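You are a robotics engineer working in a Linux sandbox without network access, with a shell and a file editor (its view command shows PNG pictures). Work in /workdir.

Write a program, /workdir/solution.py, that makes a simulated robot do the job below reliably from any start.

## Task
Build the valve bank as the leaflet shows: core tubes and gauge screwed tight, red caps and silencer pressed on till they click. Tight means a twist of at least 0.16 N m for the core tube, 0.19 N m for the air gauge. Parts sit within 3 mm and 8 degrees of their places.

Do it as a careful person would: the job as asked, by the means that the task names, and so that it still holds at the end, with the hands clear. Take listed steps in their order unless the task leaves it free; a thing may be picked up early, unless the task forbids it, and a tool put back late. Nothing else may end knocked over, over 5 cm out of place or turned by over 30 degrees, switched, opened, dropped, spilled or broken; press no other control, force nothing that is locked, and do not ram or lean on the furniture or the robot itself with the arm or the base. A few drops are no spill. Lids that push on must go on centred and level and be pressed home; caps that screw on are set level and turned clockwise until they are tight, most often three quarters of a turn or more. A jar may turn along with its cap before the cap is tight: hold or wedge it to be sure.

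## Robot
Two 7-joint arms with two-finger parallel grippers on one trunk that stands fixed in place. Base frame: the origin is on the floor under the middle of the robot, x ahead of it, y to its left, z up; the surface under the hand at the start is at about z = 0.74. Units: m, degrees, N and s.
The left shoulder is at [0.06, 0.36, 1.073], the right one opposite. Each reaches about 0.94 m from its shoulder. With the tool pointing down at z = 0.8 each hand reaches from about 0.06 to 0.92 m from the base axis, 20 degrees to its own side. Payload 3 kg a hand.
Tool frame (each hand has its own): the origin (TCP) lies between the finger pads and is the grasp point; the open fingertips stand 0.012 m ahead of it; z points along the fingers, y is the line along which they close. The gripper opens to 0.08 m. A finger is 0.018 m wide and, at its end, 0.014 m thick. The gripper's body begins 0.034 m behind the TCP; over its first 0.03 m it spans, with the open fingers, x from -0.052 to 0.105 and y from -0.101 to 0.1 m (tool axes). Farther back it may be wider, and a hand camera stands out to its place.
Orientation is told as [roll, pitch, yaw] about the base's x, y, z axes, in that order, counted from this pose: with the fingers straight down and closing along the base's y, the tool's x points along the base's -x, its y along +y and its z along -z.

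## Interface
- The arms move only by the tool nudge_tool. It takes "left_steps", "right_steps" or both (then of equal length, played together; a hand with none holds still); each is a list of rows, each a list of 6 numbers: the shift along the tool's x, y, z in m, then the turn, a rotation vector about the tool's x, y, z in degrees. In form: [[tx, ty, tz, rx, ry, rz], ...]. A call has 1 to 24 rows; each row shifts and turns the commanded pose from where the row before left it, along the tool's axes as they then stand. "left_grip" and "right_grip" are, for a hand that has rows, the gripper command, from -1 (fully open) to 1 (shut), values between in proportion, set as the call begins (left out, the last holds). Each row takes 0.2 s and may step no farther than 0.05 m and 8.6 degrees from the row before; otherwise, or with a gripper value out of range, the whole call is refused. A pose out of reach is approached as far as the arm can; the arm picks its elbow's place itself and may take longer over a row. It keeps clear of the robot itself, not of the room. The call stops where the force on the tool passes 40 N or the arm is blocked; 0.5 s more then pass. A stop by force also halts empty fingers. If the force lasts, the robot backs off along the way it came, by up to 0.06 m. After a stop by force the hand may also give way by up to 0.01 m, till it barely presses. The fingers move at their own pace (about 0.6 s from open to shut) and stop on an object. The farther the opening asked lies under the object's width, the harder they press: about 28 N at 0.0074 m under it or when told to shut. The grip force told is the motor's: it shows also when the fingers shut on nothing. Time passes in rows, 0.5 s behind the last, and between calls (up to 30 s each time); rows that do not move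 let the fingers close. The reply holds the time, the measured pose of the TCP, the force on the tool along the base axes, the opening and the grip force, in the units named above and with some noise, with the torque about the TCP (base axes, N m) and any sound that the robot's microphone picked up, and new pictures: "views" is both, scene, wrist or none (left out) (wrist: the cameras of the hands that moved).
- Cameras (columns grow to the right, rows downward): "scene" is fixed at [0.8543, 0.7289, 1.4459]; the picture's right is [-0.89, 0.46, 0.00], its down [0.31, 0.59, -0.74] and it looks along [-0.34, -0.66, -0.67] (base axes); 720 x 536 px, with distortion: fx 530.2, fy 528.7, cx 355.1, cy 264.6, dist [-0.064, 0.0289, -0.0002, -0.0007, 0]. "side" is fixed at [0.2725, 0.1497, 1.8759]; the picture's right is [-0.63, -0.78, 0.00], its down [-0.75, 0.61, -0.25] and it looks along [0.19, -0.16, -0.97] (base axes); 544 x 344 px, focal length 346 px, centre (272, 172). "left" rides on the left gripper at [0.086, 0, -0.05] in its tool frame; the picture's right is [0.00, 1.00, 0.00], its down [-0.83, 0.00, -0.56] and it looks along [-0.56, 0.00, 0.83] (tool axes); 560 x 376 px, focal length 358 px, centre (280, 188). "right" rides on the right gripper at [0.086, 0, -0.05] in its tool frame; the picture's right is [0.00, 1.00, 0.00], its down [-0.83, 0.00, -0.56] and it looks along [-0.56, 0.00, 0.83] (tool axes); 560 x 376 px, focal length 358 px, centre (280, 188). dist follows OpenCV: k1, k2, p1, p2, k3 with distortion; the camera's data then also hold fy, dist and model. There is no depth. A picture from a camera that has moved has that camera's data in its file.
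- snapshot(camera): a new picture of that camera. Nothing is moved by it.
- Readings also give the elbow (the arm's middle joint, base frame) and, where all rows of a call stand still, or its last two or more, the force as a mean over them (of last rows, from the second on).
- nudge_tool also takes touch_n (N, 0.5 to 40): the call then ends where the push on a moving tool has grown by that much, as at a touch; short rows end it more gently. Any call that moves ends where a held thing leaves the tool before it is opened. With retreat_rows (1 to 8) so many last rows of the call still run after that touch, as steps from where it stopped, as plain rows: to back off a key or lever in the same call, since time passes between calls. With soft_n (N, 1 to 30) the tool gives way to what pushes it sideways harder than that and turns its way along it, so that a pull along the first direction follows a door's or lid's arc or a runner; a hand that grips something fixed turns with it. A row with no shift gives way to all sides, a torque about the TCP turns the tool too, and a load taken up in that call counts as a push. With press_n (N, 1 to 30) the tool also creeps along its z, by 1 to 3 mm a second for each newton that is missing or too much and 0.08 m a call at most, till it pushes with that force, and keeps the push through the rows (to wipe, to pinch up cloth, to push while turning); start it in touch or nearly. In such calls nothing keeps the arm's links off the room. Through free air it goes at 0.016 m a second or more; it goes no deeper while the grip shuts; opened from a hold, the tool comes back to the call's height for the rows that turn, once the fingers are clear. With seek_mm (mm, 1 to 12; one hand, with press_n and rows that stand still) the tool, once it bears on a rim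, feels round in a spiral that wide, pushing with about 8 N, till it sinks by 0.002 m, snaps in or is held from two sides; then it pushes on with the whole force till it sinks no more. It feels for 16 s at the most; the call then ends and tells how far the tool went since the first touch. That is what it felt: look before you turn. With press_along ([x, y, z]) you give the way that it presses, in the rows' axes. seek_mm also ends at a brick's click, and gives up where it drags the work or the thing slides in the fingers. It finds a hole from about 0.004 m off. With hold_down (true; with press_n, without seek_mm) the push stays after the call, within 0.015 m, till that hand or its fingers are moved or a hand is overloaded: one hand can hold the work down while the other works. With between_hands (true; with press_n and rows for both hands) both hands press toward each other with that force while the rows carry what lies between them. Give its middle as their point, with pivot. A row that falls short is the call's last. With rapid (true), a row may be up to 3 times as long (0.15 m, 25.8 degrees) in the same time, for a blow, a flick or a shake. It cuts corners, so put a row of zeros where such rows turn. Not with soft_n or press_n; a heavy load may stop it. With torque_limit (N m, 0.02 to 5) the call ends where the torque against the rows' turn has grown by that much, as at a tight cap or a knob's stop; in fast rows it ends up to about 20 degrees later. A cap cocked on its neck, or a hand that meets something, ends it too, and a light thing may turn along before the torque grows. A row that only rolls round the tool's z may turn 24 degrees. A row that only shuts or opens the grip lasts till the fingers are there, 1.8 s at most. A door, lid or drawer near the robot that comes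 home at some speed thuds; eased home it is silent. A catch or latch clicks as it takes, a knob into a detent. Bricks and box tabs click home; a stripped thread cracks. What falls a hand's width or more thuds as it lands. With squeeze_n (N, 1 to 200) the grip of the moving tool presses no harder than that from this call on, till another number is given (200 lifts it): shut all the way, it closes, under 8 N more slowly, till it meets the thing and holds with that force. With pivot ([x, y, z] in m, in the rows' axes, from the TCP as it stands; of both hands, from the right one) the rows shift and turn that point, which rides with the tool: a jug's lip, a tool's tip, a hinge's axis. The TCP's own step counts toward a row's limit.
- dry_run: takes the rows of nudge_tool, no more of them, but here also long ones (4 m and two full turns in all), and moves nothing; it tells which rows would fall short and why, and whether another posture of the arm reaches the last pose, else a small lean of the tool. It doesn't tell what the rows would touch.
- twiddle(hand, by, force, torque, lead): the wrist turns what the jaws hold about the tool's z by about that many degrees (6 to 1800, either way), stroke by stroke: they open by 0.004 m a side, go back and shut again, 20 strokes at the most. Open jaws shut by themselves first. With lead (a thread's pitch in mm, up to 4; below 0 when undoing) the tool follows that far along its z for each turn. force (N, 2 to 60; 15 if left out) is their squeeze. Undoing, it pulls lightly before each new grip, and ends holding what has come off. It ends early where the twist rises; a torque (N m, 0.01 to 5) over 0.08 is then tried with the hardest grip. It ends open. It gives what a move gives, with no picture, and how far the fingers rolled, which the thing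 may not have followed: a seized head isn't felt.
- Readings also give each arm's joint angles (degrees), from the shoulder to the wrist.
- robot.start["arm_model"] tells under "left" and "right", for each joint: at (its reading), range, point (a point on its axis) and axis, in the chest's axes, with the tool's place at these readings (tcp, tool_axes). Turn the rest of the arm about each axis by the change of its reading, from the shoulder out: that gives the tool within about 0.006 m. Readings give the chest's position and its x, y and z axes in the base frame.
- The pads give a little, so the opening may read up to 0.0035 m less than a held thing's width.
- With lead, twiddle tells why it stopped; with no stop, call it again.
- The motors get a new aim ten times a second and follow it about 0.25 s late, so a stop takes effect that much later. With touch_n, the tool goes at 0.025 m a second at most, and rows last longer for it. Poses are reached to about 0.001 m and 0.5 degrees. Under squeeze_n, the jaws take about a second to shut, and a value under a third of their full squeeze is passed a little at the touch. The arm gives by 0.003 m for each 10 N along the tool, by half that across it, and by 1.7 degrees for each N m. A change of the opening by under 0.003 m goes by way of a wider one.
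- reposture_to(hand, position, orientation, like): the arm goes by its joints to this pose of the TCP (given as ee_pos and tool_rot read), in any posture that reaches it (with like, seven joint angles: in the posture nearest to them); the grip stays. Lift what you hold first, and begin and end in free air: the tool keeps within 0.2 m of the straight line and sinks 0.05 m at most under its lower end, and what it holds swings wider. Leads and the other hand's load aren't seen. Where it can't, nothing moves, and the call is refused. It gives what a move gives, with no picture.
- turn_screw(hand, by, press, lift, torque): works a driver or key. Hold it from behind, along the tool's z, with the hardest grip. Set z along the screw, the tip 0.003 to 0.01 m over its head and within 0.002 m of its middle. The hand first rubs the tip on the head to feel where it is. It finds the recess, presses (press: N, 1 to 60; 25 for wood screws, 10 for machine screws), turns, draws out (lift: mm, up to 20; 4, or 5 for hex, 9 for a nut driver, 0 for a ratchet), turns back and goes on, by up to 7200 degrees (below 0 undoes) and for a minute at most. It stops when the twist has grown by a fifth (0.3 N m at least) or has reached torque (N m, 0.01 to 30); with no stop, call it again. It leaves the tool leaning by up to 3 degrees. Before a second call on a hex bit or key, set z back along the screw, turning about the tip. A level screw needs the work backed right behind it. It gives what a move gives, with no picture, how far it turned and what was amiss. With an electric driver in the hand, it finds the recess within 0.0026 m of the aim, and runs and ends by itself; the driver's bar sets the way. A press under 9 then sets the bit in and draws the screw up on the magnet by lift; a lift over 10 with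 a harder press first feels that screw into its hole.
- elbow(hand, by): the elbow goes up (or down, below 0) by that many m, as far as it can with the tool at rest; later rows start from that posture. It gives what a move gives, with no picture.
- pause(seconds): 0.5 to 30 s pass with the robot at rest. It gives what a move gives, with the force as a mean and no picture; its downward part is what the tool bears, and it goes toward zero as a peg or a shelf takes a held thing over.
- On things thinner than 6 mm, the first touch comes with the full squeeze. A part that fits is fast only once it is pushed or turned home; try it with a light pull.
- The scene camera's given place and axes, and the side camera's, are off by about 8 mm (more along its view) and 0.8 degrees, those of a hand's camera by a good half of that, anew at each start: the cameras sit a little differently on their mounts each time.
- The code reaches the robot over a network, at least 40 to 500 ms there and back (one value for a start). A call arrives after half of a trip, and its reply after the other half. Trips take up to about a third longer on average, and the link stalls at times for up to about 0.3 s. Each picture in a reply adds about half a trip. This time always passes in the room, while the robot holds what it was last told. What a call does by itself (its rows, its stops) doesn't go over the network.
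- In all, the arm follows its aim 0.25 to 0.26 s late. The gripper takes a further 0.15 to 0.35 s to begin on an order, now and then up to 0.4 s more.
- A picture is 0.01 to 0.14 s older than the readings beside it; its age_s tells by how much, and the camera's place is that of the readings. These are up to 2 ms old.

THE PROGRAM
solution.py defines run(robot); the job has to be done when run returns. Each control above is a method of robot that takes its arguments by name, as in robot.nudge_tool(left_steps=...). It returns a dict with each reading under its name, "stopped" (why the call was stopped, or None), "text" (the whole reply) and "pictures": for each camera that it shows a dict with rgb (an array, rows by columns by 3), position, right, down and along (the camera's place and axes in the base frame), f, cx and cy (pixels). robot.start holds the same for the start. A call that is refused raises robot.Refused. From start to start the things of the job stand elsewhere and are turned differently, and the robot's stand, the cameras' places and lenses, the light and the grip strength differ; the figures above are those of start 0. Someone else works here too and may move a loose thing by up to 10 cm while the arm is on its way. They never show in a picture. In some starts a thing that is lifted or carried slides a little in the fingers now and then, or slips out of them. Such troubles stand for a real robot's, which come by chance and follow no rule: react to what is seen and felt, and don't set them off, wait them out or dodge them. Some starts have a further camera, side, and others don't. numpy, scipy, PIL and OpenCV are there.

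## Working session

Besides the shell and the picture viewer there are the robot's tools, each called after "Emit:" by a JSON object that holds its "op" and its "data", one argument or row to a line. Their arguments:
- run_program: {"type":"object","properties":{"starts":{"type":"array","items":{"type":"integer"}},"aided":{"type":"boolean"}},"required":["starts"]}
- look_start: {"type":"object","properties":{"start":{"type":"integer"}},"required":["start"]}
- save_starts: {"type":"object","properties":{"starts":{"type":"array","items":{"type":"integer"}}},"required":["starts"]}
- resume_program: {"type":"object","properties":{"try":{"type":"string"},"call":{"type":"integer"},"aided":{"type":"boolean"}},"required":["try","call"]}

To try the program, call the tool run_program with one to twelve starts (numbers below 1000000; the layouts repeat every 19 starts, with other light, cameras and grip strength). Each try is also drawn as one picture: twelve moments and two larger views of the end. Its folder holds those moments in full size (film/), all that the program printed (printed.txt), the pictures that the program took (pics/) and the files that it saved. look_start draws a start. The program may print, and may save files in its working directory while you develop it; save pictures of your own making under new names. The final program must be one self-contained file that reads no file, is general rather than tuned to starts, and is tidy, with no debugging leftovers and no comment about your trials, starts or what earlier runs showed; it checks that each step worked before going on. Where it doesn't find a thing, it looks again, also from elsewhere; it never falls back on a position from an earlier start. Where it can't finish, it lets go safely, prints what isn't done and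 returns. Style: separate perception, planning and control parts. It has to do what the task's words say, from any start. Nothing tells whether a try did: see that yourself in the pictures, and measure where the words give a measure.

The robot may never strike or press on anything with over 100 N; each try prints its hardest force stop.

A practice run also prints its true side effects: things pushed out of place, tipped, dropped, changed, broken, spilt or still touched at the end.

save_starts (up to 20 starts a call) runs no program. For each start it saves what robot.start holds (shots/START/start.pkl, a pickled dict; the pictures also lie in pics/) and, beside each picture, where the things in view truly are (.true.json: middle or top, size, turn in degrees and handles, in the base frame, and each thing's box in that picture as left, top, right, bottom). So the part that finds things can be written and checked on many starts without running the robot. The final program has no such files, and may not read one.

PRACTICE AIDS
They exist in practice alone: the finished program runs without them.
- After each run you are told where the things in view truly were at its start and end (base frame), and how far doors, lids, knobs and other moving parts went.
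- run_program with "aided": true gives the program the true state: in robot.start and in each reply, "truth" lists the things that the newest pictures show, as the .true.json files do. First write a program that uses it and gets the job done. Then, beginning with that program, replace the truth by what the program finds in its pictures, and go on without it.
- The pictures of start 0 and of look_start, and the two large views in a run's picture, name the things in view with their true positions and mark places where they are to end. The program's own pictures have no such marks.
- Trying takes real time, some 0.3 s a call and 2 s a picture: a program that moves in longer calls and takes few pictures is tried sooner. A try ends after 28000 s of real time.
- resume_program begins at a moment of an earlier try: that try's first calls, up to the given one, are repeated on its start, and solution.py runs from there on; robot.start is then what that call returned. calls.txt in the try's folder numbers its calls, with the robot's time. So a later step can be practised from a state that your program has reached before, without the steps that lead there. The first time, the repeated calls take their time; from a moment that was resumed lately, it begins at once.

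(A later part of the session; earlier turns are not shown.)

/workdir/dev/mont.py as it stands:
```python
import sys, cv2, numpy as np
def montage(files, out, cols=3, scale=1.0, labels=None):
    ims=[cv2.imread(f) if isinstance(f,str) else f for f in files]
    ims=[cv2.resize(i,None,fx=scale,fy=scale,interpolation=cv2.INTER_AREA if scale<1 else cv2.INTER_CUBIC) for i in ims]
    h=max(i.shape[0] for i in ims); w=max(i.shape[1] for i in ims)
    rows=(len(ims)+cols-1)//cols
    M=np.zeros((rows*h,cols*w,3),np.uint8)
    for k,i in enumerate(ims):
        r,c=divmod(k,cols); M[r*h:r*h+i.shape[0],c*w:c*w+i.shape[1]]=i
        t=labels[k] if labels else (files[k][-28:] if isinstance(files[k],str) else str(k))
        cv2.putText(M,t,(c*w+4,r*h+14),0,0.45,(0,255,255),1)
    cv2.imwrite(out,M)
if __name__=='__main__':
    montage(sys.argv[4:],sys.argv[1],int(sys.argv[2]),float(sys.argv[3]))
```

View /workdir/view/m1.png

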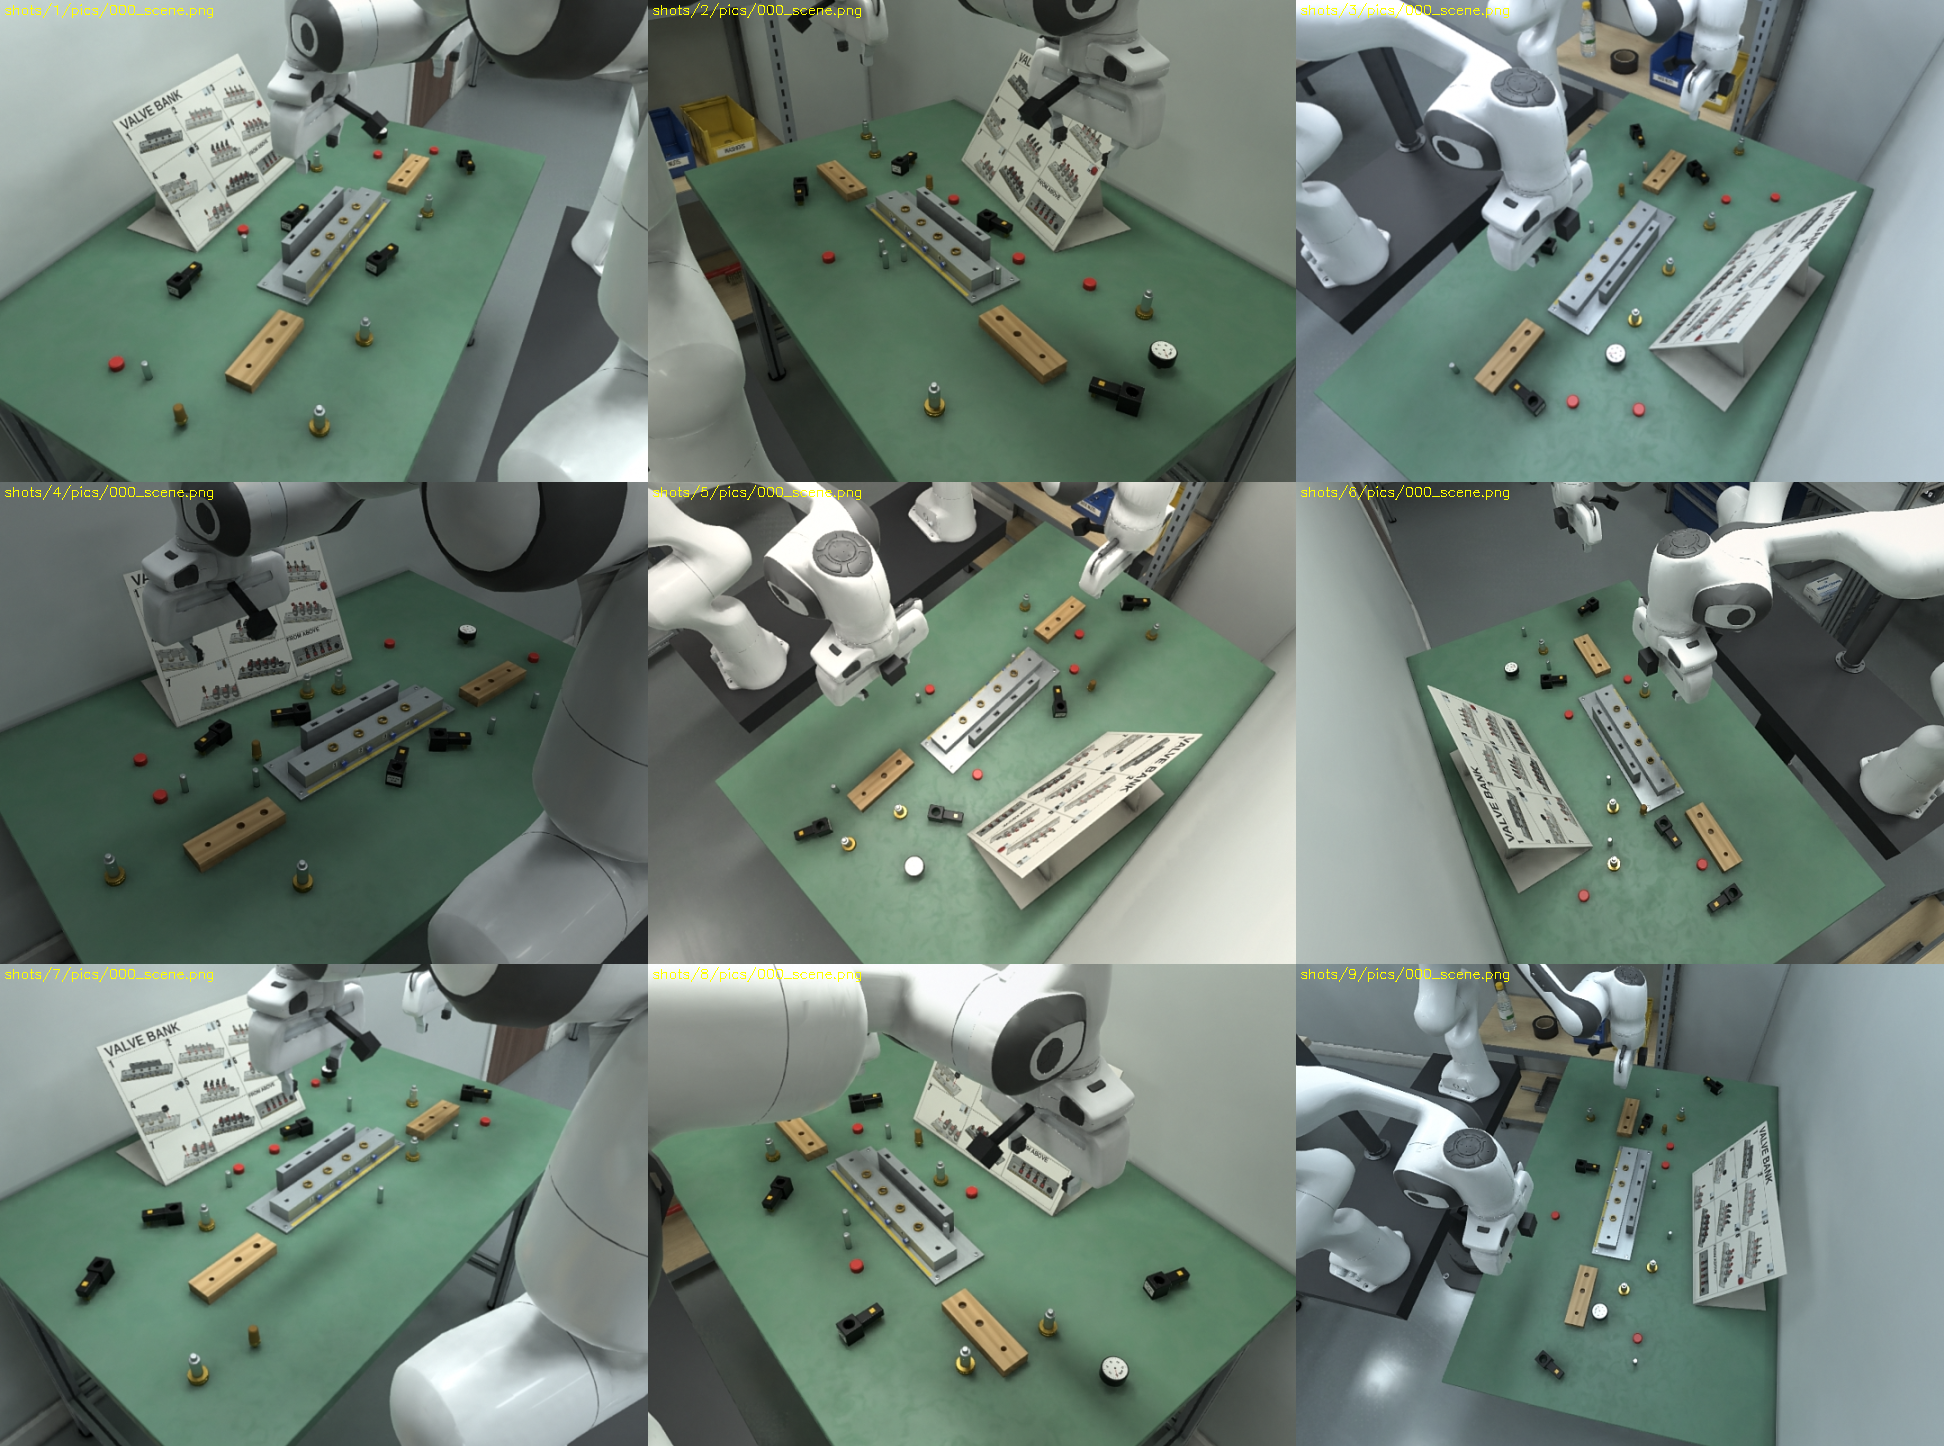

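View /workdir/view/m2.png

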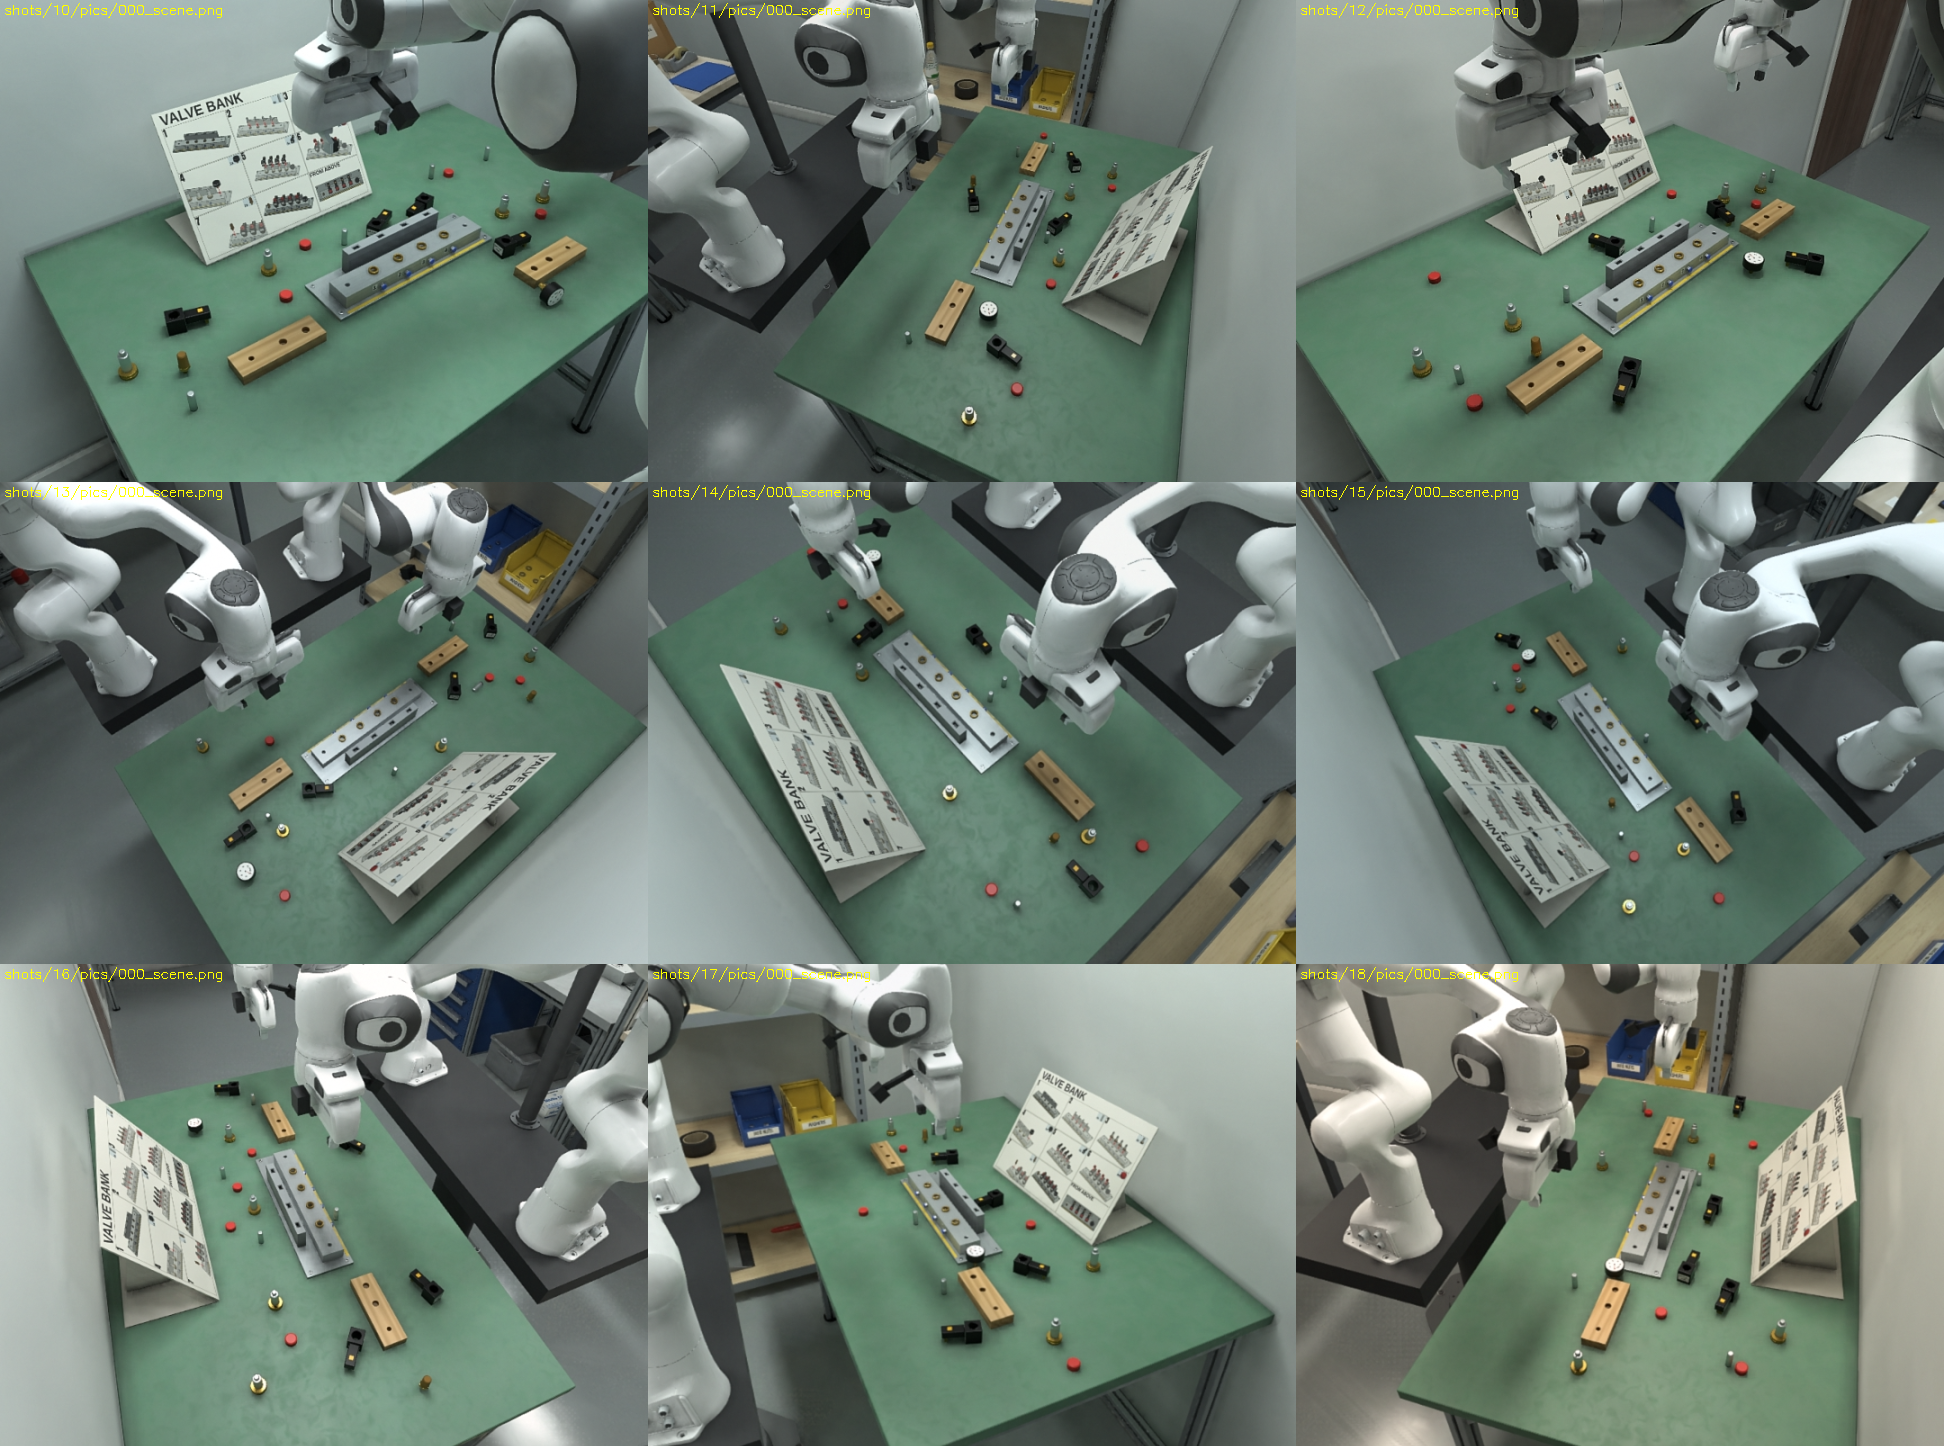

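```bash
cd /workdir; python3 -c "
import json,glob,pickle
for s in range(19):
    T={}
    for f in glob.glob(f'shots/{s}/pics/*.true.json'):
        d=json.load(open(f))
        for k in d:
            if k not in('time_s','things'): print('extra',k)
        for t in d['things']:
            T[(t['name'],tuple(t['centre']))]=t
    st=pickle.load(open(f'shots/{s}/start.pkl','rb'))
    print('==',s,st['left_ee_pos'],st['left_tool_rot'],st['right_ee_pos'],st['right_tool_rot'],st['chest position'],st['chest axes'][0],list(st['pictures']), [st['pictures'][c]['f'] for c in ('left','right')], st['pictures']['left']['rgb'].shape)
    by={}
    for k,t in sorted(T.items()):
        by.setdefault(t['name'],[]).append('(%.3f %.3f %.3f%s%s)'%(*t['centre'],' y%d'%t['yaw'] if 'coil'==t['name'][-4:] else '',' TILT%d'%t['tilt'] if t['tilt'] else ''))
    for n,v in by.items(): print('   ',n,' '.join(v))
"
```

```text
== 0 [0.5188, 0.1245, 1.0134] [0.0, 0.0, 0.0] [0.4514, -0.3175, 1.0149] [0.0, 0.0, 0.0] [-0.0, -0.0001, 1.073] [1.0, 0.0004, 0.0] ['scene', 'right', 'left', 'side'] [358.1, 358.1] (376, 560, 3)
    coil cap (0.387 -0.351 0.747) (0.577 -0.496 0.747) (0.634 0.385 0.747) (0.697 0.133 0.747)
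    core tube (0.403 0.150 0.767) (0.672 0.436 0.767) (0.711 -0.169 0.767) (0.801 -0.415 0.767)
    valve coil (0.439 0.070 0.757 y-146) (0.442 -0.061 0.757 y-77) (0.672 0.038 0.757 y108) (0.676 -0.043 0.757 y34)
    valve plunger (0.451 0.153 0.759) (0.457 -0.181 0.759) (0.477 -0.382 0.759) (0.545 0.445 0.759)
== 1 [0.5291, 0.023, 1.0347] [0.0, 0.0, 0.0] [0.4446, -0.3385, 1.0785] [0.0, 0.0, 0.0] [-0.0002, -0.0, 1.0731] [1.0, 0.0004, 0.0] ['scene', 'right', 'left', 'side'] [358.1, 358.1] (376, 560, 3)
    coil cap (0.520 -0.590 0.747) (0.643 -0.499 0.747) (0.733 0.342 0.747) (0.762 -0.057 0.747)
    core tube (0.387 0.284 0.767) (0.403 0.099 0.767) (0.438 -0.307 0.767) (0.752 -0.364 0.767)
    valve coil (0.420 -0.549 0.757 y35) (0.455 -0.101 0.757 y166) (0.679 -0.140 0.757 y177) (0.759 0.131 0.757 y-180)
    valve plunger (0.435 -0.246 0.759) (0.571 -0.509 0.759) (0.671 0.334 0.759) (0.723 -0.010 0.759)
== 2 [0.5148, 0.1303, 1.0999] [0.0, 0.0, 0.0] [0.5976, -0.3575, 1.0897] [0.0, 0.0, 0.0] [0.0001, -0.0001, 1.0731] [1.0, 0.0004, 0.0] ['scene', 'right', 'left', 'side'] [358.1, 358.1] (376, 560, 3)
    coil cap (0.383 0.050 0.747) (0.678 -0.162 0.747) (0.700 0.087 0.747) (0.734 -0.296 0.747)
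    core tube (0.352 -0.364 0.767) (0.666 0.382 0.767) (0.698 0.488 0.767) (0.757 -0.405 0.767)
    valve coil (0.432 0.296 0.757 y154) (0.572 -0.505 0.757 y29) (0.694 0.281 0.757 y-66) (0.705 -0.056 0.757 y-167)
    valve plunger (0.461 -0.034 0.759) (0.474 0.003 0.759) (0.500 -0.034 0.759) (0.597 -0.199 0.767)
== 3 [0.6107, 0.2936, 1.0138] [0.0, 0.0, 0.0] [0.5804, -0.2168, 1.0497] [0.0, 0.0, 0.0] [-0.0001, -0.0001, 1.0726] [1.0, 0.0004, 0.0] ['scene', 'right', 'left', 'side'] [358.1, 358.1] (376, 560, 3)
    coil cap (0.694 -0.345 0.747) (0.718 0.303 0.747) (0.809 -0.288 0.747) (0.826 0.383 0.747)
    core tube (0.669 0.502 0.767) (0.699 0.024 0.767) (0.702 -0.130 0.767) (0.720 0.200 0.767)
    valve coil (0.397 0.380 0.757 y-131) (0.405 -0.086 0.757 y105) (0.615 -0.389 0.757 y84) (0.616 0.339 0.757 y-119)
    valve plunger (0.460 -0.426 0.759) (0.473 0.219 0.759) (0.480 0.024 0.759) (0.481 0.278 0.759)
== 4 [0.5876, 0.3483, 1.0578] [0.0, 0.0, 0.0] [0.5318, -0.1751, 1.0588] [0.0, 0.0, 0.0] [0.0001, 0.0001, 1.073] [1.0, 0.0004, 0.0] ['scene', 'right', 'left', 'side'] [358.1, 358.1] (376, 560, 3)
    coil cap (0.541 -0.395 0.747) (0.685 0.453 0.747) (0.788 -0.187 0.747) (0.791 0.437 0.747)
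    core tube (0.395 0.375 0.767) (0.580 0.584 0.767) (0.728 0.020 0.767) (0.758 0.079 0.767)
    valve coil (0.465 -0.024 0.757 y138) (0.477 0.096 0.757 y-148) (0.710 0.158 0.757 y-29) (0.746 0.311 0.757 y16)
    valve plunger (0.436 -0.249 0.759) (0.441 -0.116 0.759) (0.609 0.308 0.759) (0.675 0.411 0.759)
== 5 [0.6669, 0.2073, 1.0849] [0.0, 0.0, 0.0] [0.515, -0.2453, 1.0799] [0.0, 0.0, 0.0] [-0.0, 0.0, 1.0729] [1.0, 0.0004, 0.0] ['scene', 'right', 'left', 'side'] [358.1, 358.1] (376, 560, 3)
    coil cap (0.437 -0.097 0.747) (0.600 0.301 0.747) (0.660 0.205 0.747) (0.680 -0.175 0.747)
    core tube (0.433 0.271 0.767) (0.592 -0.486 0.767) (0.619 -0.359 0.767) (0.742 0.438 0.767)
    valve coil (0.516 -0.523 0.757 y156) (0.649 0.488 0.757 y-47) (0.692 0.098 0.757 y47) (0.699 -0.294 0.757 y-56)
    valve plunger (0.440 -0.138 0.759) (0.476 -0.428 0.759) (0.496 0.198 0.759) (0.533 0.106 0.767)
== 6 [0.558, 0.0168, 1.0993] [0.0, 0.0, 0.0] [0.5076, -0.4751, 1.0961] [0.0, 0.0, 0.0] [-0.0001, 0.0, 1.073] [1.0, 0.0, 0.0] ['scene', 'right', 'left', 'side'] [358.1, 358.1] (376, 560, 3)
    coil cap (0.480 -0.258 0.747) (0.589 0.292 0.747) (0.685 -0.224 0.747) (0.854 0.227 0.747)
    core tube (0.460 -0.191 0.767) (0.655 -0.484 0.767) (0.703 0.076 0.767) (0.764 0.198 0.767)
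    valve coil (0.453 -0.583 0.757 y-73) (0.593 0.377 0.757 y-87) (0.620 0.196 0.757 y5) (0.675 -0.347 0.757 y68)
    valve plunger (0.667 -0.409 0.759) (0.681 0.011 0.759) (0.682 -0.577 0.759) (0.750 0.151 0.759)
== 7 [0.5163, 0.1151, 1.0871] [0.0, 0.0, 0.0] [0.575, -0.3248, 1.0191] [0.0, 0.0, 0.0] [0.0001, -0.0001, 1.0729] [1.0, 0.0004, 0.0] ['scene', 'right', 'left', 'side'] [358.1, 358.1] (376, 560, 3)
    coil cap (0.487 -0.468 0.747) (0.788 -0.058 0.747) (0.794 0.045 0.747) (0.925 -0.353 0.747)
    core tube (0.465 0.430 0.767) (0.539 -0.235 0.767) (0.670 -0.432 0.767) (0.709 0.206 0.767)
    valve coil (0.561 -0.557 0.757 y114) (0.736 0.429 0.757 y27) (0.782 0.250 0.757 y-38) (0.795 -0.137 0.757 y-17)
    valve plunger (0.504 -0.066 0.759) (0.511 -0.366 0.759) (0.771 0.092 0.759) (0.773 -0.307 0.759)
== 8 [0.5745, 0.1976, 1.0337] [0.0, 0.0, 0.0] [0.5877, -0.2768, 1.1099] [0.0, 0.0, 0.0] [-0.0, -0.0001, 1.0732] [1.0, 0.0, 0.0] ['scene', 'right', 'left', 'side'] [358.1, 358.1] (376, 560, 3)
    air gauge (0.634 -0.426 0.759)
    coil cap (0.443 0.005 0.747) (0.647 0.345 0.747) (0.720 0.026 0.747)
    core tube (0.456 0.378 0.767) (0.474 -0.268 0.767) (0.622 -0.298 0.767) (0.694 0.094 0.767)
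    valve coil (0.385 -0.109 0.757 y-88) (0.407 0.251 0.757 y126) (0.708 0.409 0.757 y-112) (0.842 -0.364 0.757 y-106)
    valve plunger (0.456 0.057 0.759) (0.484 0.110 0.759) (0.607 -0.041 0.767) (0.688 0.281 0.759)
== 9 [0.6342, 0.2412, 1.0001] [0.0, 0.0, 0.0] [0.518, -0.3369, 1.0631] [0.0, 0.0, 0.0] [-0.0001, -0.0001, 1.0731] [1.0, 0.0, 0.0] ['scene', 'right', 'left', 'side'] [358.1, 358.1] (376, 560, 3)
    coil cap (0.495 -0.120 0.747) (0.787 0.128 0.747) (0.791 0.207 0.747) (0.797 -0.417 0.747)
    core tube (0.505 0.277 0.767) (0.738 -0.300 0.767) (0.801 -0.223 0.767) (0.810 0.342 0.767)
    valve coil (0.549 0.062 0.757 y-90) (0.604 -0.528 0.757 y-118) (0.695 0.272 0.757 y166) (0.902 0.514 0.757 y53)
    valve plunger (0.714 0.431 0.759) (0.763 0.041 0.759) (0.801 -0.476 0.759) (0.834 -0.121 0.759)
== 10 [0.6509, 0.1841, 1.0824] [0.0, 0.0, 0.0] [0.6175, -0.2385, 1.0982] [0.0, 0.0, 0.0] [0.0, -0.0, 1.0728] [1.0, 0.0004, 0.0] ['scene', 'right', 'left', 'side'] [358.1, 358.1] (376, 560, 3)
    coil cap (0.623 -0.316 0.747) (0.734 0.269 0.747) (0.837 0.155 0.747) (0.861 -0.276 0.747)
    core tube (0.660 -0.370 0.767) (0.676 -0.251 0.767) (0.737 0.568 0.767) (0.816 0.254 0.767)
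    valve coil (0.584 -0.173 0.757 y171) (0.776 0.441 0.757 y163) (0.786 -0.106 0.757 y16) (0.792 -0.003 0.757 y-155)
    valve plunger (0.615 0.513 0.759) (0.798 0.086 0.759) (0.857 -0.404 0.759) (0.876 -0.233 0.759)
== 11 [0.5351, 0.1933, 1.0738] [0.0, 0.0, 0.1] [0.5025, -0.2588, 1.1063] [0.0, 0.0, 0.0] [0.0002, -0.0, 1.0731] [1.0, 0.0004, 0.0] ['scene', 'right', 'left', 'side'] [358.1, 358.1] (376, 560, 3)
    coil cap (0.572 0.501 0.747) (0.772 -0.121 0.747) (0.782 -0.402 0.747) (0.845 0.305 0.747)
    core tube (0.717 -0.491 0.767) (0.735 0.216 0.767) (0.771 -0.044 0.767) (0.834 0.372 0.767)
    valve coil (0.479 0.079 0.757 y30) (0.704 0.377 0.757 y32) (0.733 -0.341 0.757 y-107) (0.739 0.084 0.757 y-25)
    valve plunger (0.524 0.357 0.759) (0.530 -0.392 0.759) (0.625 0.428 0.759) (0.721 0.015 0.759)
== 12 [0.5583, 0.2796, 1.1063] [0.0, 0.0, 0.0] [0.602, -0.2586, 1.0837] [0.0, 0.0, 0.0] [0.0001, -0.0, 1.073] [1.0, 0.0004, 0.0] ['scene', 'right', 'left', 'side'] [358.1, 358.1] (376, 560, 3)
    coil cap (0.575 0.427 0.747) (0.591 -0.382 0.747) (0.764 -0.265 0.747) (0.881 0.322 0.747)
    core tube (0.624 -0.455 0.767) (0.660 -0.342 0.767) (0.671 0.285 0.767) (0.691 0.452 0.767)
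    valve coil (0.392 -0.245 0.757 y-64) (0.437 0.239 0.757 y27) (0.618 -0.271 0.757 y72) (0.717 0.009 0.757 y-72)
    valve plunger (0.629 0.419 0.759) (0.630 -0.518 0.759) (0.655 0.173 0.759) (0.697 -0.116 0.759)
== 13 [0.6049, 0.2507, 1.0381] [0.0, 0.0, 0.1] [0.5255, -0.1543, 1.0373] [0.0, 0.0, 0.0] [0.0001, 0.0, 1.073] [1.0, 0.0004, 0.0] ['scene', 'right', 'left', 'side'] [358.1, 358.1] (376, 560, 3)
    coil cap (0.494 -0.154 0.747) (0.718 0.453 0.747) (0.780 0.516 0.747) (0.831 -0.346 0.747)
    core tube (0.401 -0.304 0.767) (0.711 -0.265 0.767) (0.745 0.601 0.767) (0.786 0.187 0.767)
    valve coil (0.593 0.593 0.757 y45) (0.658 -0.352 0.757 y179) (0.676 0.347 0.757 y46) (0.683 -0.139 0.757 y-35)
    valve plunger (0.525 0.498 0.759) (0.665 -0.274 0.759) (0.718 0.403 0.746 TILT90) (0.764 0.041 0.759)
== 14 [0.5476, 0.2159, 1.0486] [0.0, 0.0, 0.0] [0.6406, -0.2251, 1.0117] [0.0, 0.0, 0.0] [-0.0002, -0.0, 1.0729] [1.0, 0.0004, 0.0] ['scene', 'right', 'left', 'side'] [358.1, 358.1] (376, 560, 3)
    coil cap (0.493 0.501 0.747) (0.573 -0.578 0.747) (0.606 -0.384 0.747) (0.778 0.365 0.747)
    core tube (0.563 0.416 0.767) (0.688 -0.185 0.767) (0.716 0.166 0.767) (0.764 -0.419 0.767)
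    valve coil (0.387 0.098 0.757 y-20) (0.424 -0.075 0.757 y-6) (0.617 -0.264 0.757 y-83) (0.631 0.465 0.757 y-179)
    valve plunger (0.456 0.046 0.759) (0.505 0.054 0.759) (0.655 -0.367 0.759) (0.761 0.417 0.759)
== 15 [0.5187, 0.0999, 1.1032] [0.0, 0.0, 0.0] [0.5233, -0.3553, 1.0748] [0.0, 0.0, 0.0] [0.0001, 0.0001, 1.0731] [1.0, 0.0, 0.0] ['scene', 'right', 'left', 'side'] [358.1, 358.1] (376, 560, 3)
    coil cap (0.601 0.392 0.747) (0.682 -0.431 0.747) (0.705 0.209 0.747) (0.761 -0.313 0.747)
    core tube (0.380 -0.315 0.767) (0.600 0.261 0.767) (0.704 -0.361 0.767) (0.778 0.292 0.767)
    valve coil (0.362 -0.006 0.757 y-3) (0.430 0.255 0.757 y147) (0.657 -0.532 0.757 y-141) (0.698 -0.233 0.757 y-158)
    valve plunger (0.504 -0.023 0.759) (0.536 -0.173 0.767) (0.705 0.153 0.759) (0.763 -0.397 0.759)
== 16 [0.5678, 0.173, 1.0707] [0.0, 0.0, 0.0] [0.5555, -0.282, 1.0343] [0.0, 0.0, 0.0] [-0.0001, 0.0, 1.0731] [1.0, 0.0004, 0.0] ['scene', 'right', 'left', 'side'] [358.1, 358.1] (376, 560, 3)
    coil cap (0.638 -0.145 0.747) (0.708 -0.035 0.747) (0.717 0.395 0.747) (0.756 0.081 0.747)
    core tube (0.679 -0.226 0.767) (0.688 0.049 0.767) (0.720 0.308 0.767) (0.802 0.458 0.767)
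    valve coil (0.377 -0.070 0.757 y31) (0.416 0.389 0.757 y-164) (0.614 0.462 0.757 y-37) (0.632 -0.439 0.757 y-105)
    valve plunger (0.514 0.142 0.759) (0.573 -0.357 0.759) (0.701 0.144 0.759) (0.731 -0.087 0.759)
== 17 [0.6034, 0.3032, 1.0365] [0.0, 0.0, 0.0] [0.581, -0.1987, 1.0992] [0.0, 0.0, 0.0] [0.0, 0.0, 1.073] [1.0, 0.0004, 0.0] ['scene', 'right', 'left', 'side'] [358.1, 358.1] (376, 560, 3)
    coil cap (0.496 0.067 0.747) (0.694 0.339 0.747) (0.703 -0.566 0.747) (0.845 -0.151 0.747)
    core tube (0.697 0.456 0.767) (0.705 -0.493 0.767) (0.894 -0.343 0.767) (0.894 0.398 0.767)
    valve coil (0.547 -0.420 0.757 y71) (0.762 -0.305 0.757 y-143) (0.777 0.223 0.757 y74) (0.790 -0.030 0.757 y98)
    valve plunger (0.566 -0.286 0.759) (0.599 -0.027 0.759) (0.814 0.403 0.759) (0.834 0.360 0.759)
== 18 [0.5619, 0.0288, 1.067] [0.0, 0.0, 0.0] [0.4638, -0.4619, 1.0801] [0.0, 0.0, 0.0] [0.0002, -0.0001, 1.0729] [1.0, 0.0004, 0.0] ['scene', 'right', 'left', 'side'] [358.1, 358.1] (376, 560, 3)
    coil cap (0.446 0.301 0.747) (0.663 -0.408 0.747) (0.761 0.233 0.747) (0.837 -0.491 0.747)
    core tube (0.398 0.020 0.767) (0.549 -0.576 0.767) (0.598 0.212 0.767) (0.894 -0.396 0.767)
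    valve coil (0.692 -0.273 0.757 y-8) (0.693 0.400 0.757 y177) (0.703 -0.080 0.757 y173) (0.780 -0.337 0.757 y168)
    valve plunger (0.429 0.317 0.759) (0.472 -0.388 0.759) (0.652 0.025 0.759) (0.812 -0.485 0.759)
```

```bash
cd /workdir; cat > dev/base.py <<'E'
import numpy as np, pickle
from scipy.spatial.transform import Rotation as Rot
R0=np.diag([-1.,1.,-1.])
def rot(yaw=0,pitch=0,roll=0): return Rot.from_euler('xyz',[roll,pitch,yaw],degrees=True).as_matrix()@R0
class Rig:
    def __init__(s,robot):
        s.r=robot; s.last=robot.start; s.log=[]
    def pose(s,h):
        r=s.last[h+'_tool_rot']
        return np.array(s.last[h+'_ee_pos']),rot(r[2],r[1],r[0])
    def rows(s,h,p,R,step=0.045,ang=8,p0=None,Ra=None):
        if p0 is None: p0,Ra=s.pose(h)
        d=np.array(p)-p0; rv=Rot.from_matrix(Ra.T@R).as_rotvec()
        n=int(max(1,np.ceil(np.linalg.norm(d)/step),np.ceil(np.degrees(np.linalg.norm(rv))/ang)))
        out=[];Rc=Ra
        for i in range(n):
            out.append([*map(float,Rc.T@d/n),*map(float,np.degrees(rv)/n)])
            Rc=Rc@Rot.from_rotvec(rv/n).as_matrix()
        return out
    def call(s,name,quiet=False,**k):
        s.last=getattr(s.r,name)(**k); s.log.append((name,k,{a:b for a,b in s.last.items() if a!='pictures'}))
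        return s.last
    def show(s,h,tag=''):
        l=s.last
        extra=[x for x in l['text'].split('\n') if not x.startswith(('left_','right_','chest','time_s'))]
        print(f"{tag:14s} t={l['time_s']:.1f} p={l[h+'_ee_pos']} r={l[h+'_tool_rot']} F={l[h+'_ft_force']} T={l[h+'_ft_torque']} gap={l[h+'_finger_gap']} gf={l[h+'_grip_force']} stop={l['stopped']}",extra)
    def move(s,h,p,R=None,grip=None,step=0.045,tag='move',**k):
        if R is None: R=s.pose(h)[1]
        rows=s.rows(h,p,R,step)
        if grip is not None: k[h+'_grip']=grip
        for i in range(0,len(rows),24):
            s.call('nudge_tool',**{h+'_steps':rows[i:i+24]},**k)
            if s.last['stopped']: break
        s.show(h,tag)
        return s.last
    def snap(s,c):
        r=s.r.snapshot(camera=c)
        return r['pictures'][c]
    def save(s): pickle.dump(s.log,open('log.pkl','wb'))
E
cat > dev/e1.py <<'E'
def run(robot):
    g=Rig(robot)
    g.move('left',[0.66,0.03,0.99],rot(0,-25))
    print(g.last.keys()); 
    r=robot.snapshot(camera='left'); print(r.keys(), r['text'])
    for z,x in((0.97,0.80),(0.91,0.765),(0.85,0.73)):
        for y in(0.13,0.03,-0.07):
            g.move('left',[x-0.02,y,z],rot(0,-25)); g.snap('left')
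    g.move('left',[0.6,0.03,1.0],rot(0,0))
    for y in (0.12,0.04,-0.04,-0.12):
        g.move('left',[0.60,y,0.86],rot(0,0)); g.snap('left')
    g.move('left',[0.55,0.0,0.90],rot(0,20)); g.snap('left')
    g.move('left',[0.65,0.42,0.90],rot(0,0)); g.snap('left')
    g.move('left',[0.66,0.41,0.83],rot(0,0)); g.snap('left')
    g.move('left',[0.55,0.3,1.0],rot(0,0))
    g.save()
E
cat dev/base.py dev/e1.py > solution.py
```

```text
(no output)
```

Emit:
{"op": "run_program", "data": {
  "starts": [0],
  "aided": true
}}

```text
start 0: the program ran to its end; ended at 38 s after 36 calls; force stops 0; side effects: none; picture: runs/002_start0/film.png
truly, at the start (base frame, m): valve plunger middle [0.451, 0.153, 0.759], turned -157.0 degrees; valve coil middle [0.439, 0.07, 0.757], turned -146.0 degrees; valve plunger middle [0.545, 0.445, 0.759], turned 30.0 degrees; valve coil middle [0.672, 0.038, 0.757], turned 108.0 degrees; valve plunger middle [0.477, -0.382, 0.759], turned -116.0 degrees; valve coil middle [0.676, -0.043, 0.757], turned 34.0 degrees; valve plunger middle [0.457, -0.181, 0.759], turned -121.0 degrees; valve coil middle [0.442, -0.061, 0.757], turned -77.0 degrees; core tube middle [0.403, 0.15, 0.767], turned -141.0 degrees; coil cap middle [0.697, 0.133, 0.747], turned -126.0 degrees; core tube middle [0.672, 0.436, 0.767], turned -53.0 degrees; coil cap middle [0.634, 0.385, 0.747], turned 8.0 degrees; core tube middle [0.711, -0.169, 0.767], turned 17.0 degrees; coil cap middle [0.387, -0.351, 0.747], turned 133.0 degrees; core tube middle [0.801, -0.415, 0.767], turned -140.0 degrees; coil cap middle [0.577, -0.496, 0.747], turned 113.0 degrees
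truly, at the end (base frame, m): valve plunger middle [0.451, 0.153, 0.759], turned -157.0 degrees; valve coil middle [0.439, 0.07, 0.757], turned -146.0 degrees; valve plunger middle [0.545, 0.445, 0.759], turned 30.0 degrees; valve coil middle [0.672, 0.038, 0.757], turned 108.0 degrees; valve plunger middle [0.477, -0.382, 0.759], turned -116.0 degrees; valve coil middle [0.676, -0.043, 0.757], turned 34.0 degrees; valve plunger middle [0.457, -0.181, 0.759], turned -121.0 degrees; valve coil middle [0.442, -0.061, 0.757], turned -77.0 degrees; core tube middle [0.403, 0.15, 0.767], turned -141.0 degrees; coil cap middle [0.697, 0.133, 0.747], turned -126.0 degrees; core tube middle [0.672, 0.436, 0.767], turned -53.0 degrees; coil cap middle [0.634, 0.385, 0.747], turned 8.0 degrees; core tube middle [0.711, -0.169, 0.767], turned 17.0 degrees; coil cap middle [0.387, -0.351, 0.747], turned 133.0 degrees; core tube middle [0.801, -0.415, 0.767], turned -140.0 degrees; coil cap middle [0.577, -0.496, 0.747], turned 113.0 degrees
bout the tool's z of: [270.0, -100.0]"]
move           t=15.6 p=[0.7091, 0.1318, 0.8501] r=[-0.2, -25.0, 0.1] F=[-1.3, -0.3, 0.3] T=[0.03, 0.02, 0.04] gap=0.0799 gf=0.1 stop=None ["left joints allow a turn about the tool's z of: [280.0, -140.0]"]
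move           t=17.4 p=[0.7118, 0.0284, 0.8486] r=[0.1, -24.8, 0.1] F=[-0.4, 0.5, 0.1] T=[0.05, 0.0, 0.0] gap=0.0799 gf=0.1 stop=None ["left joints allow a turn about the tool's z of: [280.0, -120.0]"]
move           t=19.1 p=[0.7102, -0.07, 0.8495] r=[0.1, -25.0, -0.1] F=[-0.3, -0.9, -0.1] T=[0.0, -0.01, -0.02] gap=0.0799 gf=0.1 stop=None ["left joints allow a turn about the tool's z of: [280.0, -100.0]"]
move           t=21.9 p=[0.5974, 0.0301, 0.9995] r=[0.0, -0.3, -0.1] F=[-0.5, 0.1, -0.3] T=[-0.02, -0.02, -0.02] gap=0.0799 gf=0.1 stop=None ["left joints allow a turn about the tool's z of: [270.0, -90.0]"]
move           t=23.4 p=[0.5995, 0.117, 0.8609] r=[-0.1, -0.1, -0.1] F=[-0.1, -0.2, 0.5] T=[0.03, 0.03, 0.01] gap=0.0799 gf=0.0 stop=None ["left joints allow a turn about the tool's z of: [270.0, -130.0]"]
move           t=25.6 p=[0.6015, 0.0414, 0.8591] r=[0.1, 0.2, 0.0] F=[-0.5, 0.6, 0.3] T=[0.08, 0.01, -0.02] gap=0.0799 gf=0.2 stop=None ["left joints allow a turn about the tool's z of: [270.0, -120.0]"]
move           t=27.8 p=[0.5988, -0.0405, 0.859] r=[-0.1, 0.0, 0.1] F=[0.7, 0.0, 0.4] T=[0.0, 0.0, 0.0] gap=0.0799 gf=0.0 stop=None ["left joints allow a turn about the tool's z of: [280.0, -110.0]"]
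move           t=29.2 p=[0.601, -0.1186, 0.8609] r=[0.2, 0.0, 0.2] F=[0.1, -0.4, -0.7] T=[-0.09, -0.03, -0.02] gap=0.0799 gf=0.1 stop=None ["left joints allow a turn about the tool's z of: [280.0, -90.0]"]
move           t=31.0 p=[0.5497, 0.0007, 0.8979] r=[-0.5, 19.9, -0.2] F=[0.5, 0.1, 0.0] T=[-0.01, -0.01, 0.03] gap=0.0799 gf=0.1 stop=None ["left joints allow a turn about the tool's z of: [270.0, -90.0]"]
move           t=34.0 p=[0.652, 0.4169, 0.9065] r=[0.0, 0.2, -0.4] F=[0.7, -0.3, -0.1] T=[0.01, 0.03, 0.01] gap=0.0799 gf=0.1 stop=None ["left joints allow a turn about the tool's z of: [240.0, -130.0]"]
move           t=36.2 p=[0.6593, 0.4126, 0.8301] r=[0.3, -0.1, 0.2] F=[0.4, -0.2, -0.3] T=[0.0, -0.01, 0.02] gap=0.0799 gf=0.1 stop=None ["left joints allow a turn about the tool's z of: [240.0, -160.0]"]
move           t=38.4 p=[0.5502, 0.2987, 0.9998] r=[0.4, -0.2, 0.2] F=[0.2, 0.1, -0.3] T=[0.01, 0.0, 0.02] gap=0.0799 gf=0.2 stop=None ["left joints allow a turn about the tool's z of: [210.0, -110.0]"]
```

```bash
cd /workdir; ls runs/002_start0 runs/002_start0/pics; head -c 3000 runs/002_start0/printed.txt; head -5 runs/002_start0/calls.txt; python3 dev/mont.py view/m1.png 3 1.15 $(ls runs/002_start0/pics/*left.png | sed -n 2,11p | tail -9)
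```

```text
runs/002_start0:
calls.txt
film
film.png
log.pkl
pics
printed.txt
solution.py

runs/002_start0/pics:
000_left.json
000_left.png
000_right.json
000_right.png
000_scene.json
000_scene.png
000_side.json
000_side.png
002_left.json
002_left.png
004_left.json
004_left.png
006_left.json
006_left.png
009_left.json
009_left.png
011_left.json
011_left.png
014_left.json
014_left.png
016_left.json
016_left.png
018_left.json
018_left.png
021_left.json
021_left.png
023_left.json
023_left.png
027_left.json
027_left.png
029_left.json
029_left.png
031_left.json
031_left.png
034_left.json
034_left.png
036_left.json
036_left.png
038_left.json
038_left.png
041_left.json
041_left.png
move           t=1.5 p=[0.6596, 0.0285, 0.991] r=[0.2, -24.6, 0.2] F=[0.3, -0.3, 0.9] T=[0.02, 0.0, 0.02] gap=0.0799 gf=0.0 stop=None ["left joints allow a turn about the tool's z of: [280.0, -120.0]"]
dict_keys(['stopped', 'text', 'time_s', 'left_ee_pos', 'left_tool_rot', 'left_ft_force', 'left_ft_torque', 'left_finger_gap', 'left_grip_force', 'left_joint angles', 'left_elbow', 'right_ee_pos', 'right_tool_rot', 'right_ft_force', 'right_ft_torque', 'right_finger_gap', 'right_grip_force', 'right_joint angles', 'right_elbow', "left joints allow a turn about the tool's z of", 'chest position', 'chest axes', 'truth', 'pictures'])
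dict_keys(['stopped', 'text', 'taken', 'truth', 'pictures']) taken
move           t=3.3 p=[0.7788, 0.1293, 0.9706] r=[-0.2, -25.1, 0.0] F=[-0.3, -0.9, -0.3] T=[0.05, -0.03, 0.0] gap=0.0799 gf=0.0 stop=None ["left joints allow a turn about the tool's z of: [260.0, -130.0]"]
move           t=4.9 p=[0.7827, 0.0329, 0.9706] r=[0.0, -25.1, -0.3] F=[-0.4, 0.1, 0.3] T=[-0.01, 0.04, -0.03] gap=0.0799 gf=0.1 stop=None ["left joints allow a turn about the tool's z of: [260.0, -110.0]"]
move           t=6.6 p=[0.7793, -0.0696, 0.9695] r=[0.2, -25.4, 0.1] F=[-0.4, 0.2, -1.2] T=[0.0, 0.0, -0.01] gap=0.0799 gf=0.0 stop=None ["left joints allow a turn about the tool's z of: [260.0, -80.0]"]
move           t=9.4 p=[0.7454, 0.127, 0.9095] r=[-0.1, -24.9, 0.1] F=[0.3, -0.6, -0.1] T=[0.02, -0.01, 0.02] gap=0.0799 gf=0.1 stop=None ["left joints allow a turn about the tool's z of: [270.0, -130.0]"]
move           t=11.8 p=[0.7455, 0.0326, 0.9104] r=[-0.1, -25.0, 0.1] F=[-1.2, -0.3, -1.2] T=[0.02, 0.02, 0.0] gap=0.0799 gf=0.0 stop=None ["left joints allow a turn about the tool's z of: [270.0, -120.0]"]
move           t=13.6 p=[0.744, -0.0708, 0.9091] r=[0.0, -24.9, -0.3] F=[0.2, -0.3, -0.6] T=[0.01, -0.04, 0.0] gap=0.0799 gf=0.0 stop=None ["left joints allow a turn about the tool's z of: [270.0, -100.0]"]
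move           t=15.6 p=[0.7091, 0.1318, 0.8501] r=[-0.2, -25.0, 0.1] F=[-1.3, -0.3, 0.3] T=[0.03, 0.02, 0.04] gap=0.0799 gf=0.1 stop=None ["left joints allow a turn about the tool's z of: [280.0, -140.0]"]
move           t=17.4 p=[0.7118, 0.0284, 0.8486] r=[0.1, -24.8, 0.1] F=[-0.4, 0.5, 0.1] T=[0.05, 0.0, 0.0] gap=0.0799 gf=0.1 stop=None ["left joints allow a turn about the tool's z of: [280.0, -120.0]"]
move           t=19.1 p=[0.7102, -0.07, 0.8495] r=[0.1, -25.0, -0.1] F=[-0.3, -0.9, -0.1] T=[0.0, -0.01, -0.02] gap=0.0799 gf=0.1 stop=None ["left joints allow a turn about the tool's z of: [280.0, -100.0]"]
move           t=21.9 p=[0.5974, 0.0301, 0.9995] r=[0.0, -0.3, -0.1] F=[-0.5, 0.1, -0.3] T=[-0.02, -0.02, -0.02] gap=0.0799 gf=0.1 stop=None ["left joints allow a turn about the tool's z of: [270.0, -90.0]"]
move           t=23.4 p=[0.5995, 0.117, 0.8609] r=[-0.1, -0.1, -0.1] F=[-0.1, -0.2, 0.5] T=[0.03, 0.03, 0.01] gap=0.0799 gf=0.0 stop=None ["left joints allow a turn about the tool's z of: [270.0, -130.0]"]
move           t=25.6 p=[0.601 1.5 s nudge_tool
2 1.7 s snapshot
3 3.3 s nudge_tool
4 3.5 s snapshot
5 4.9 s nudge_tool
```

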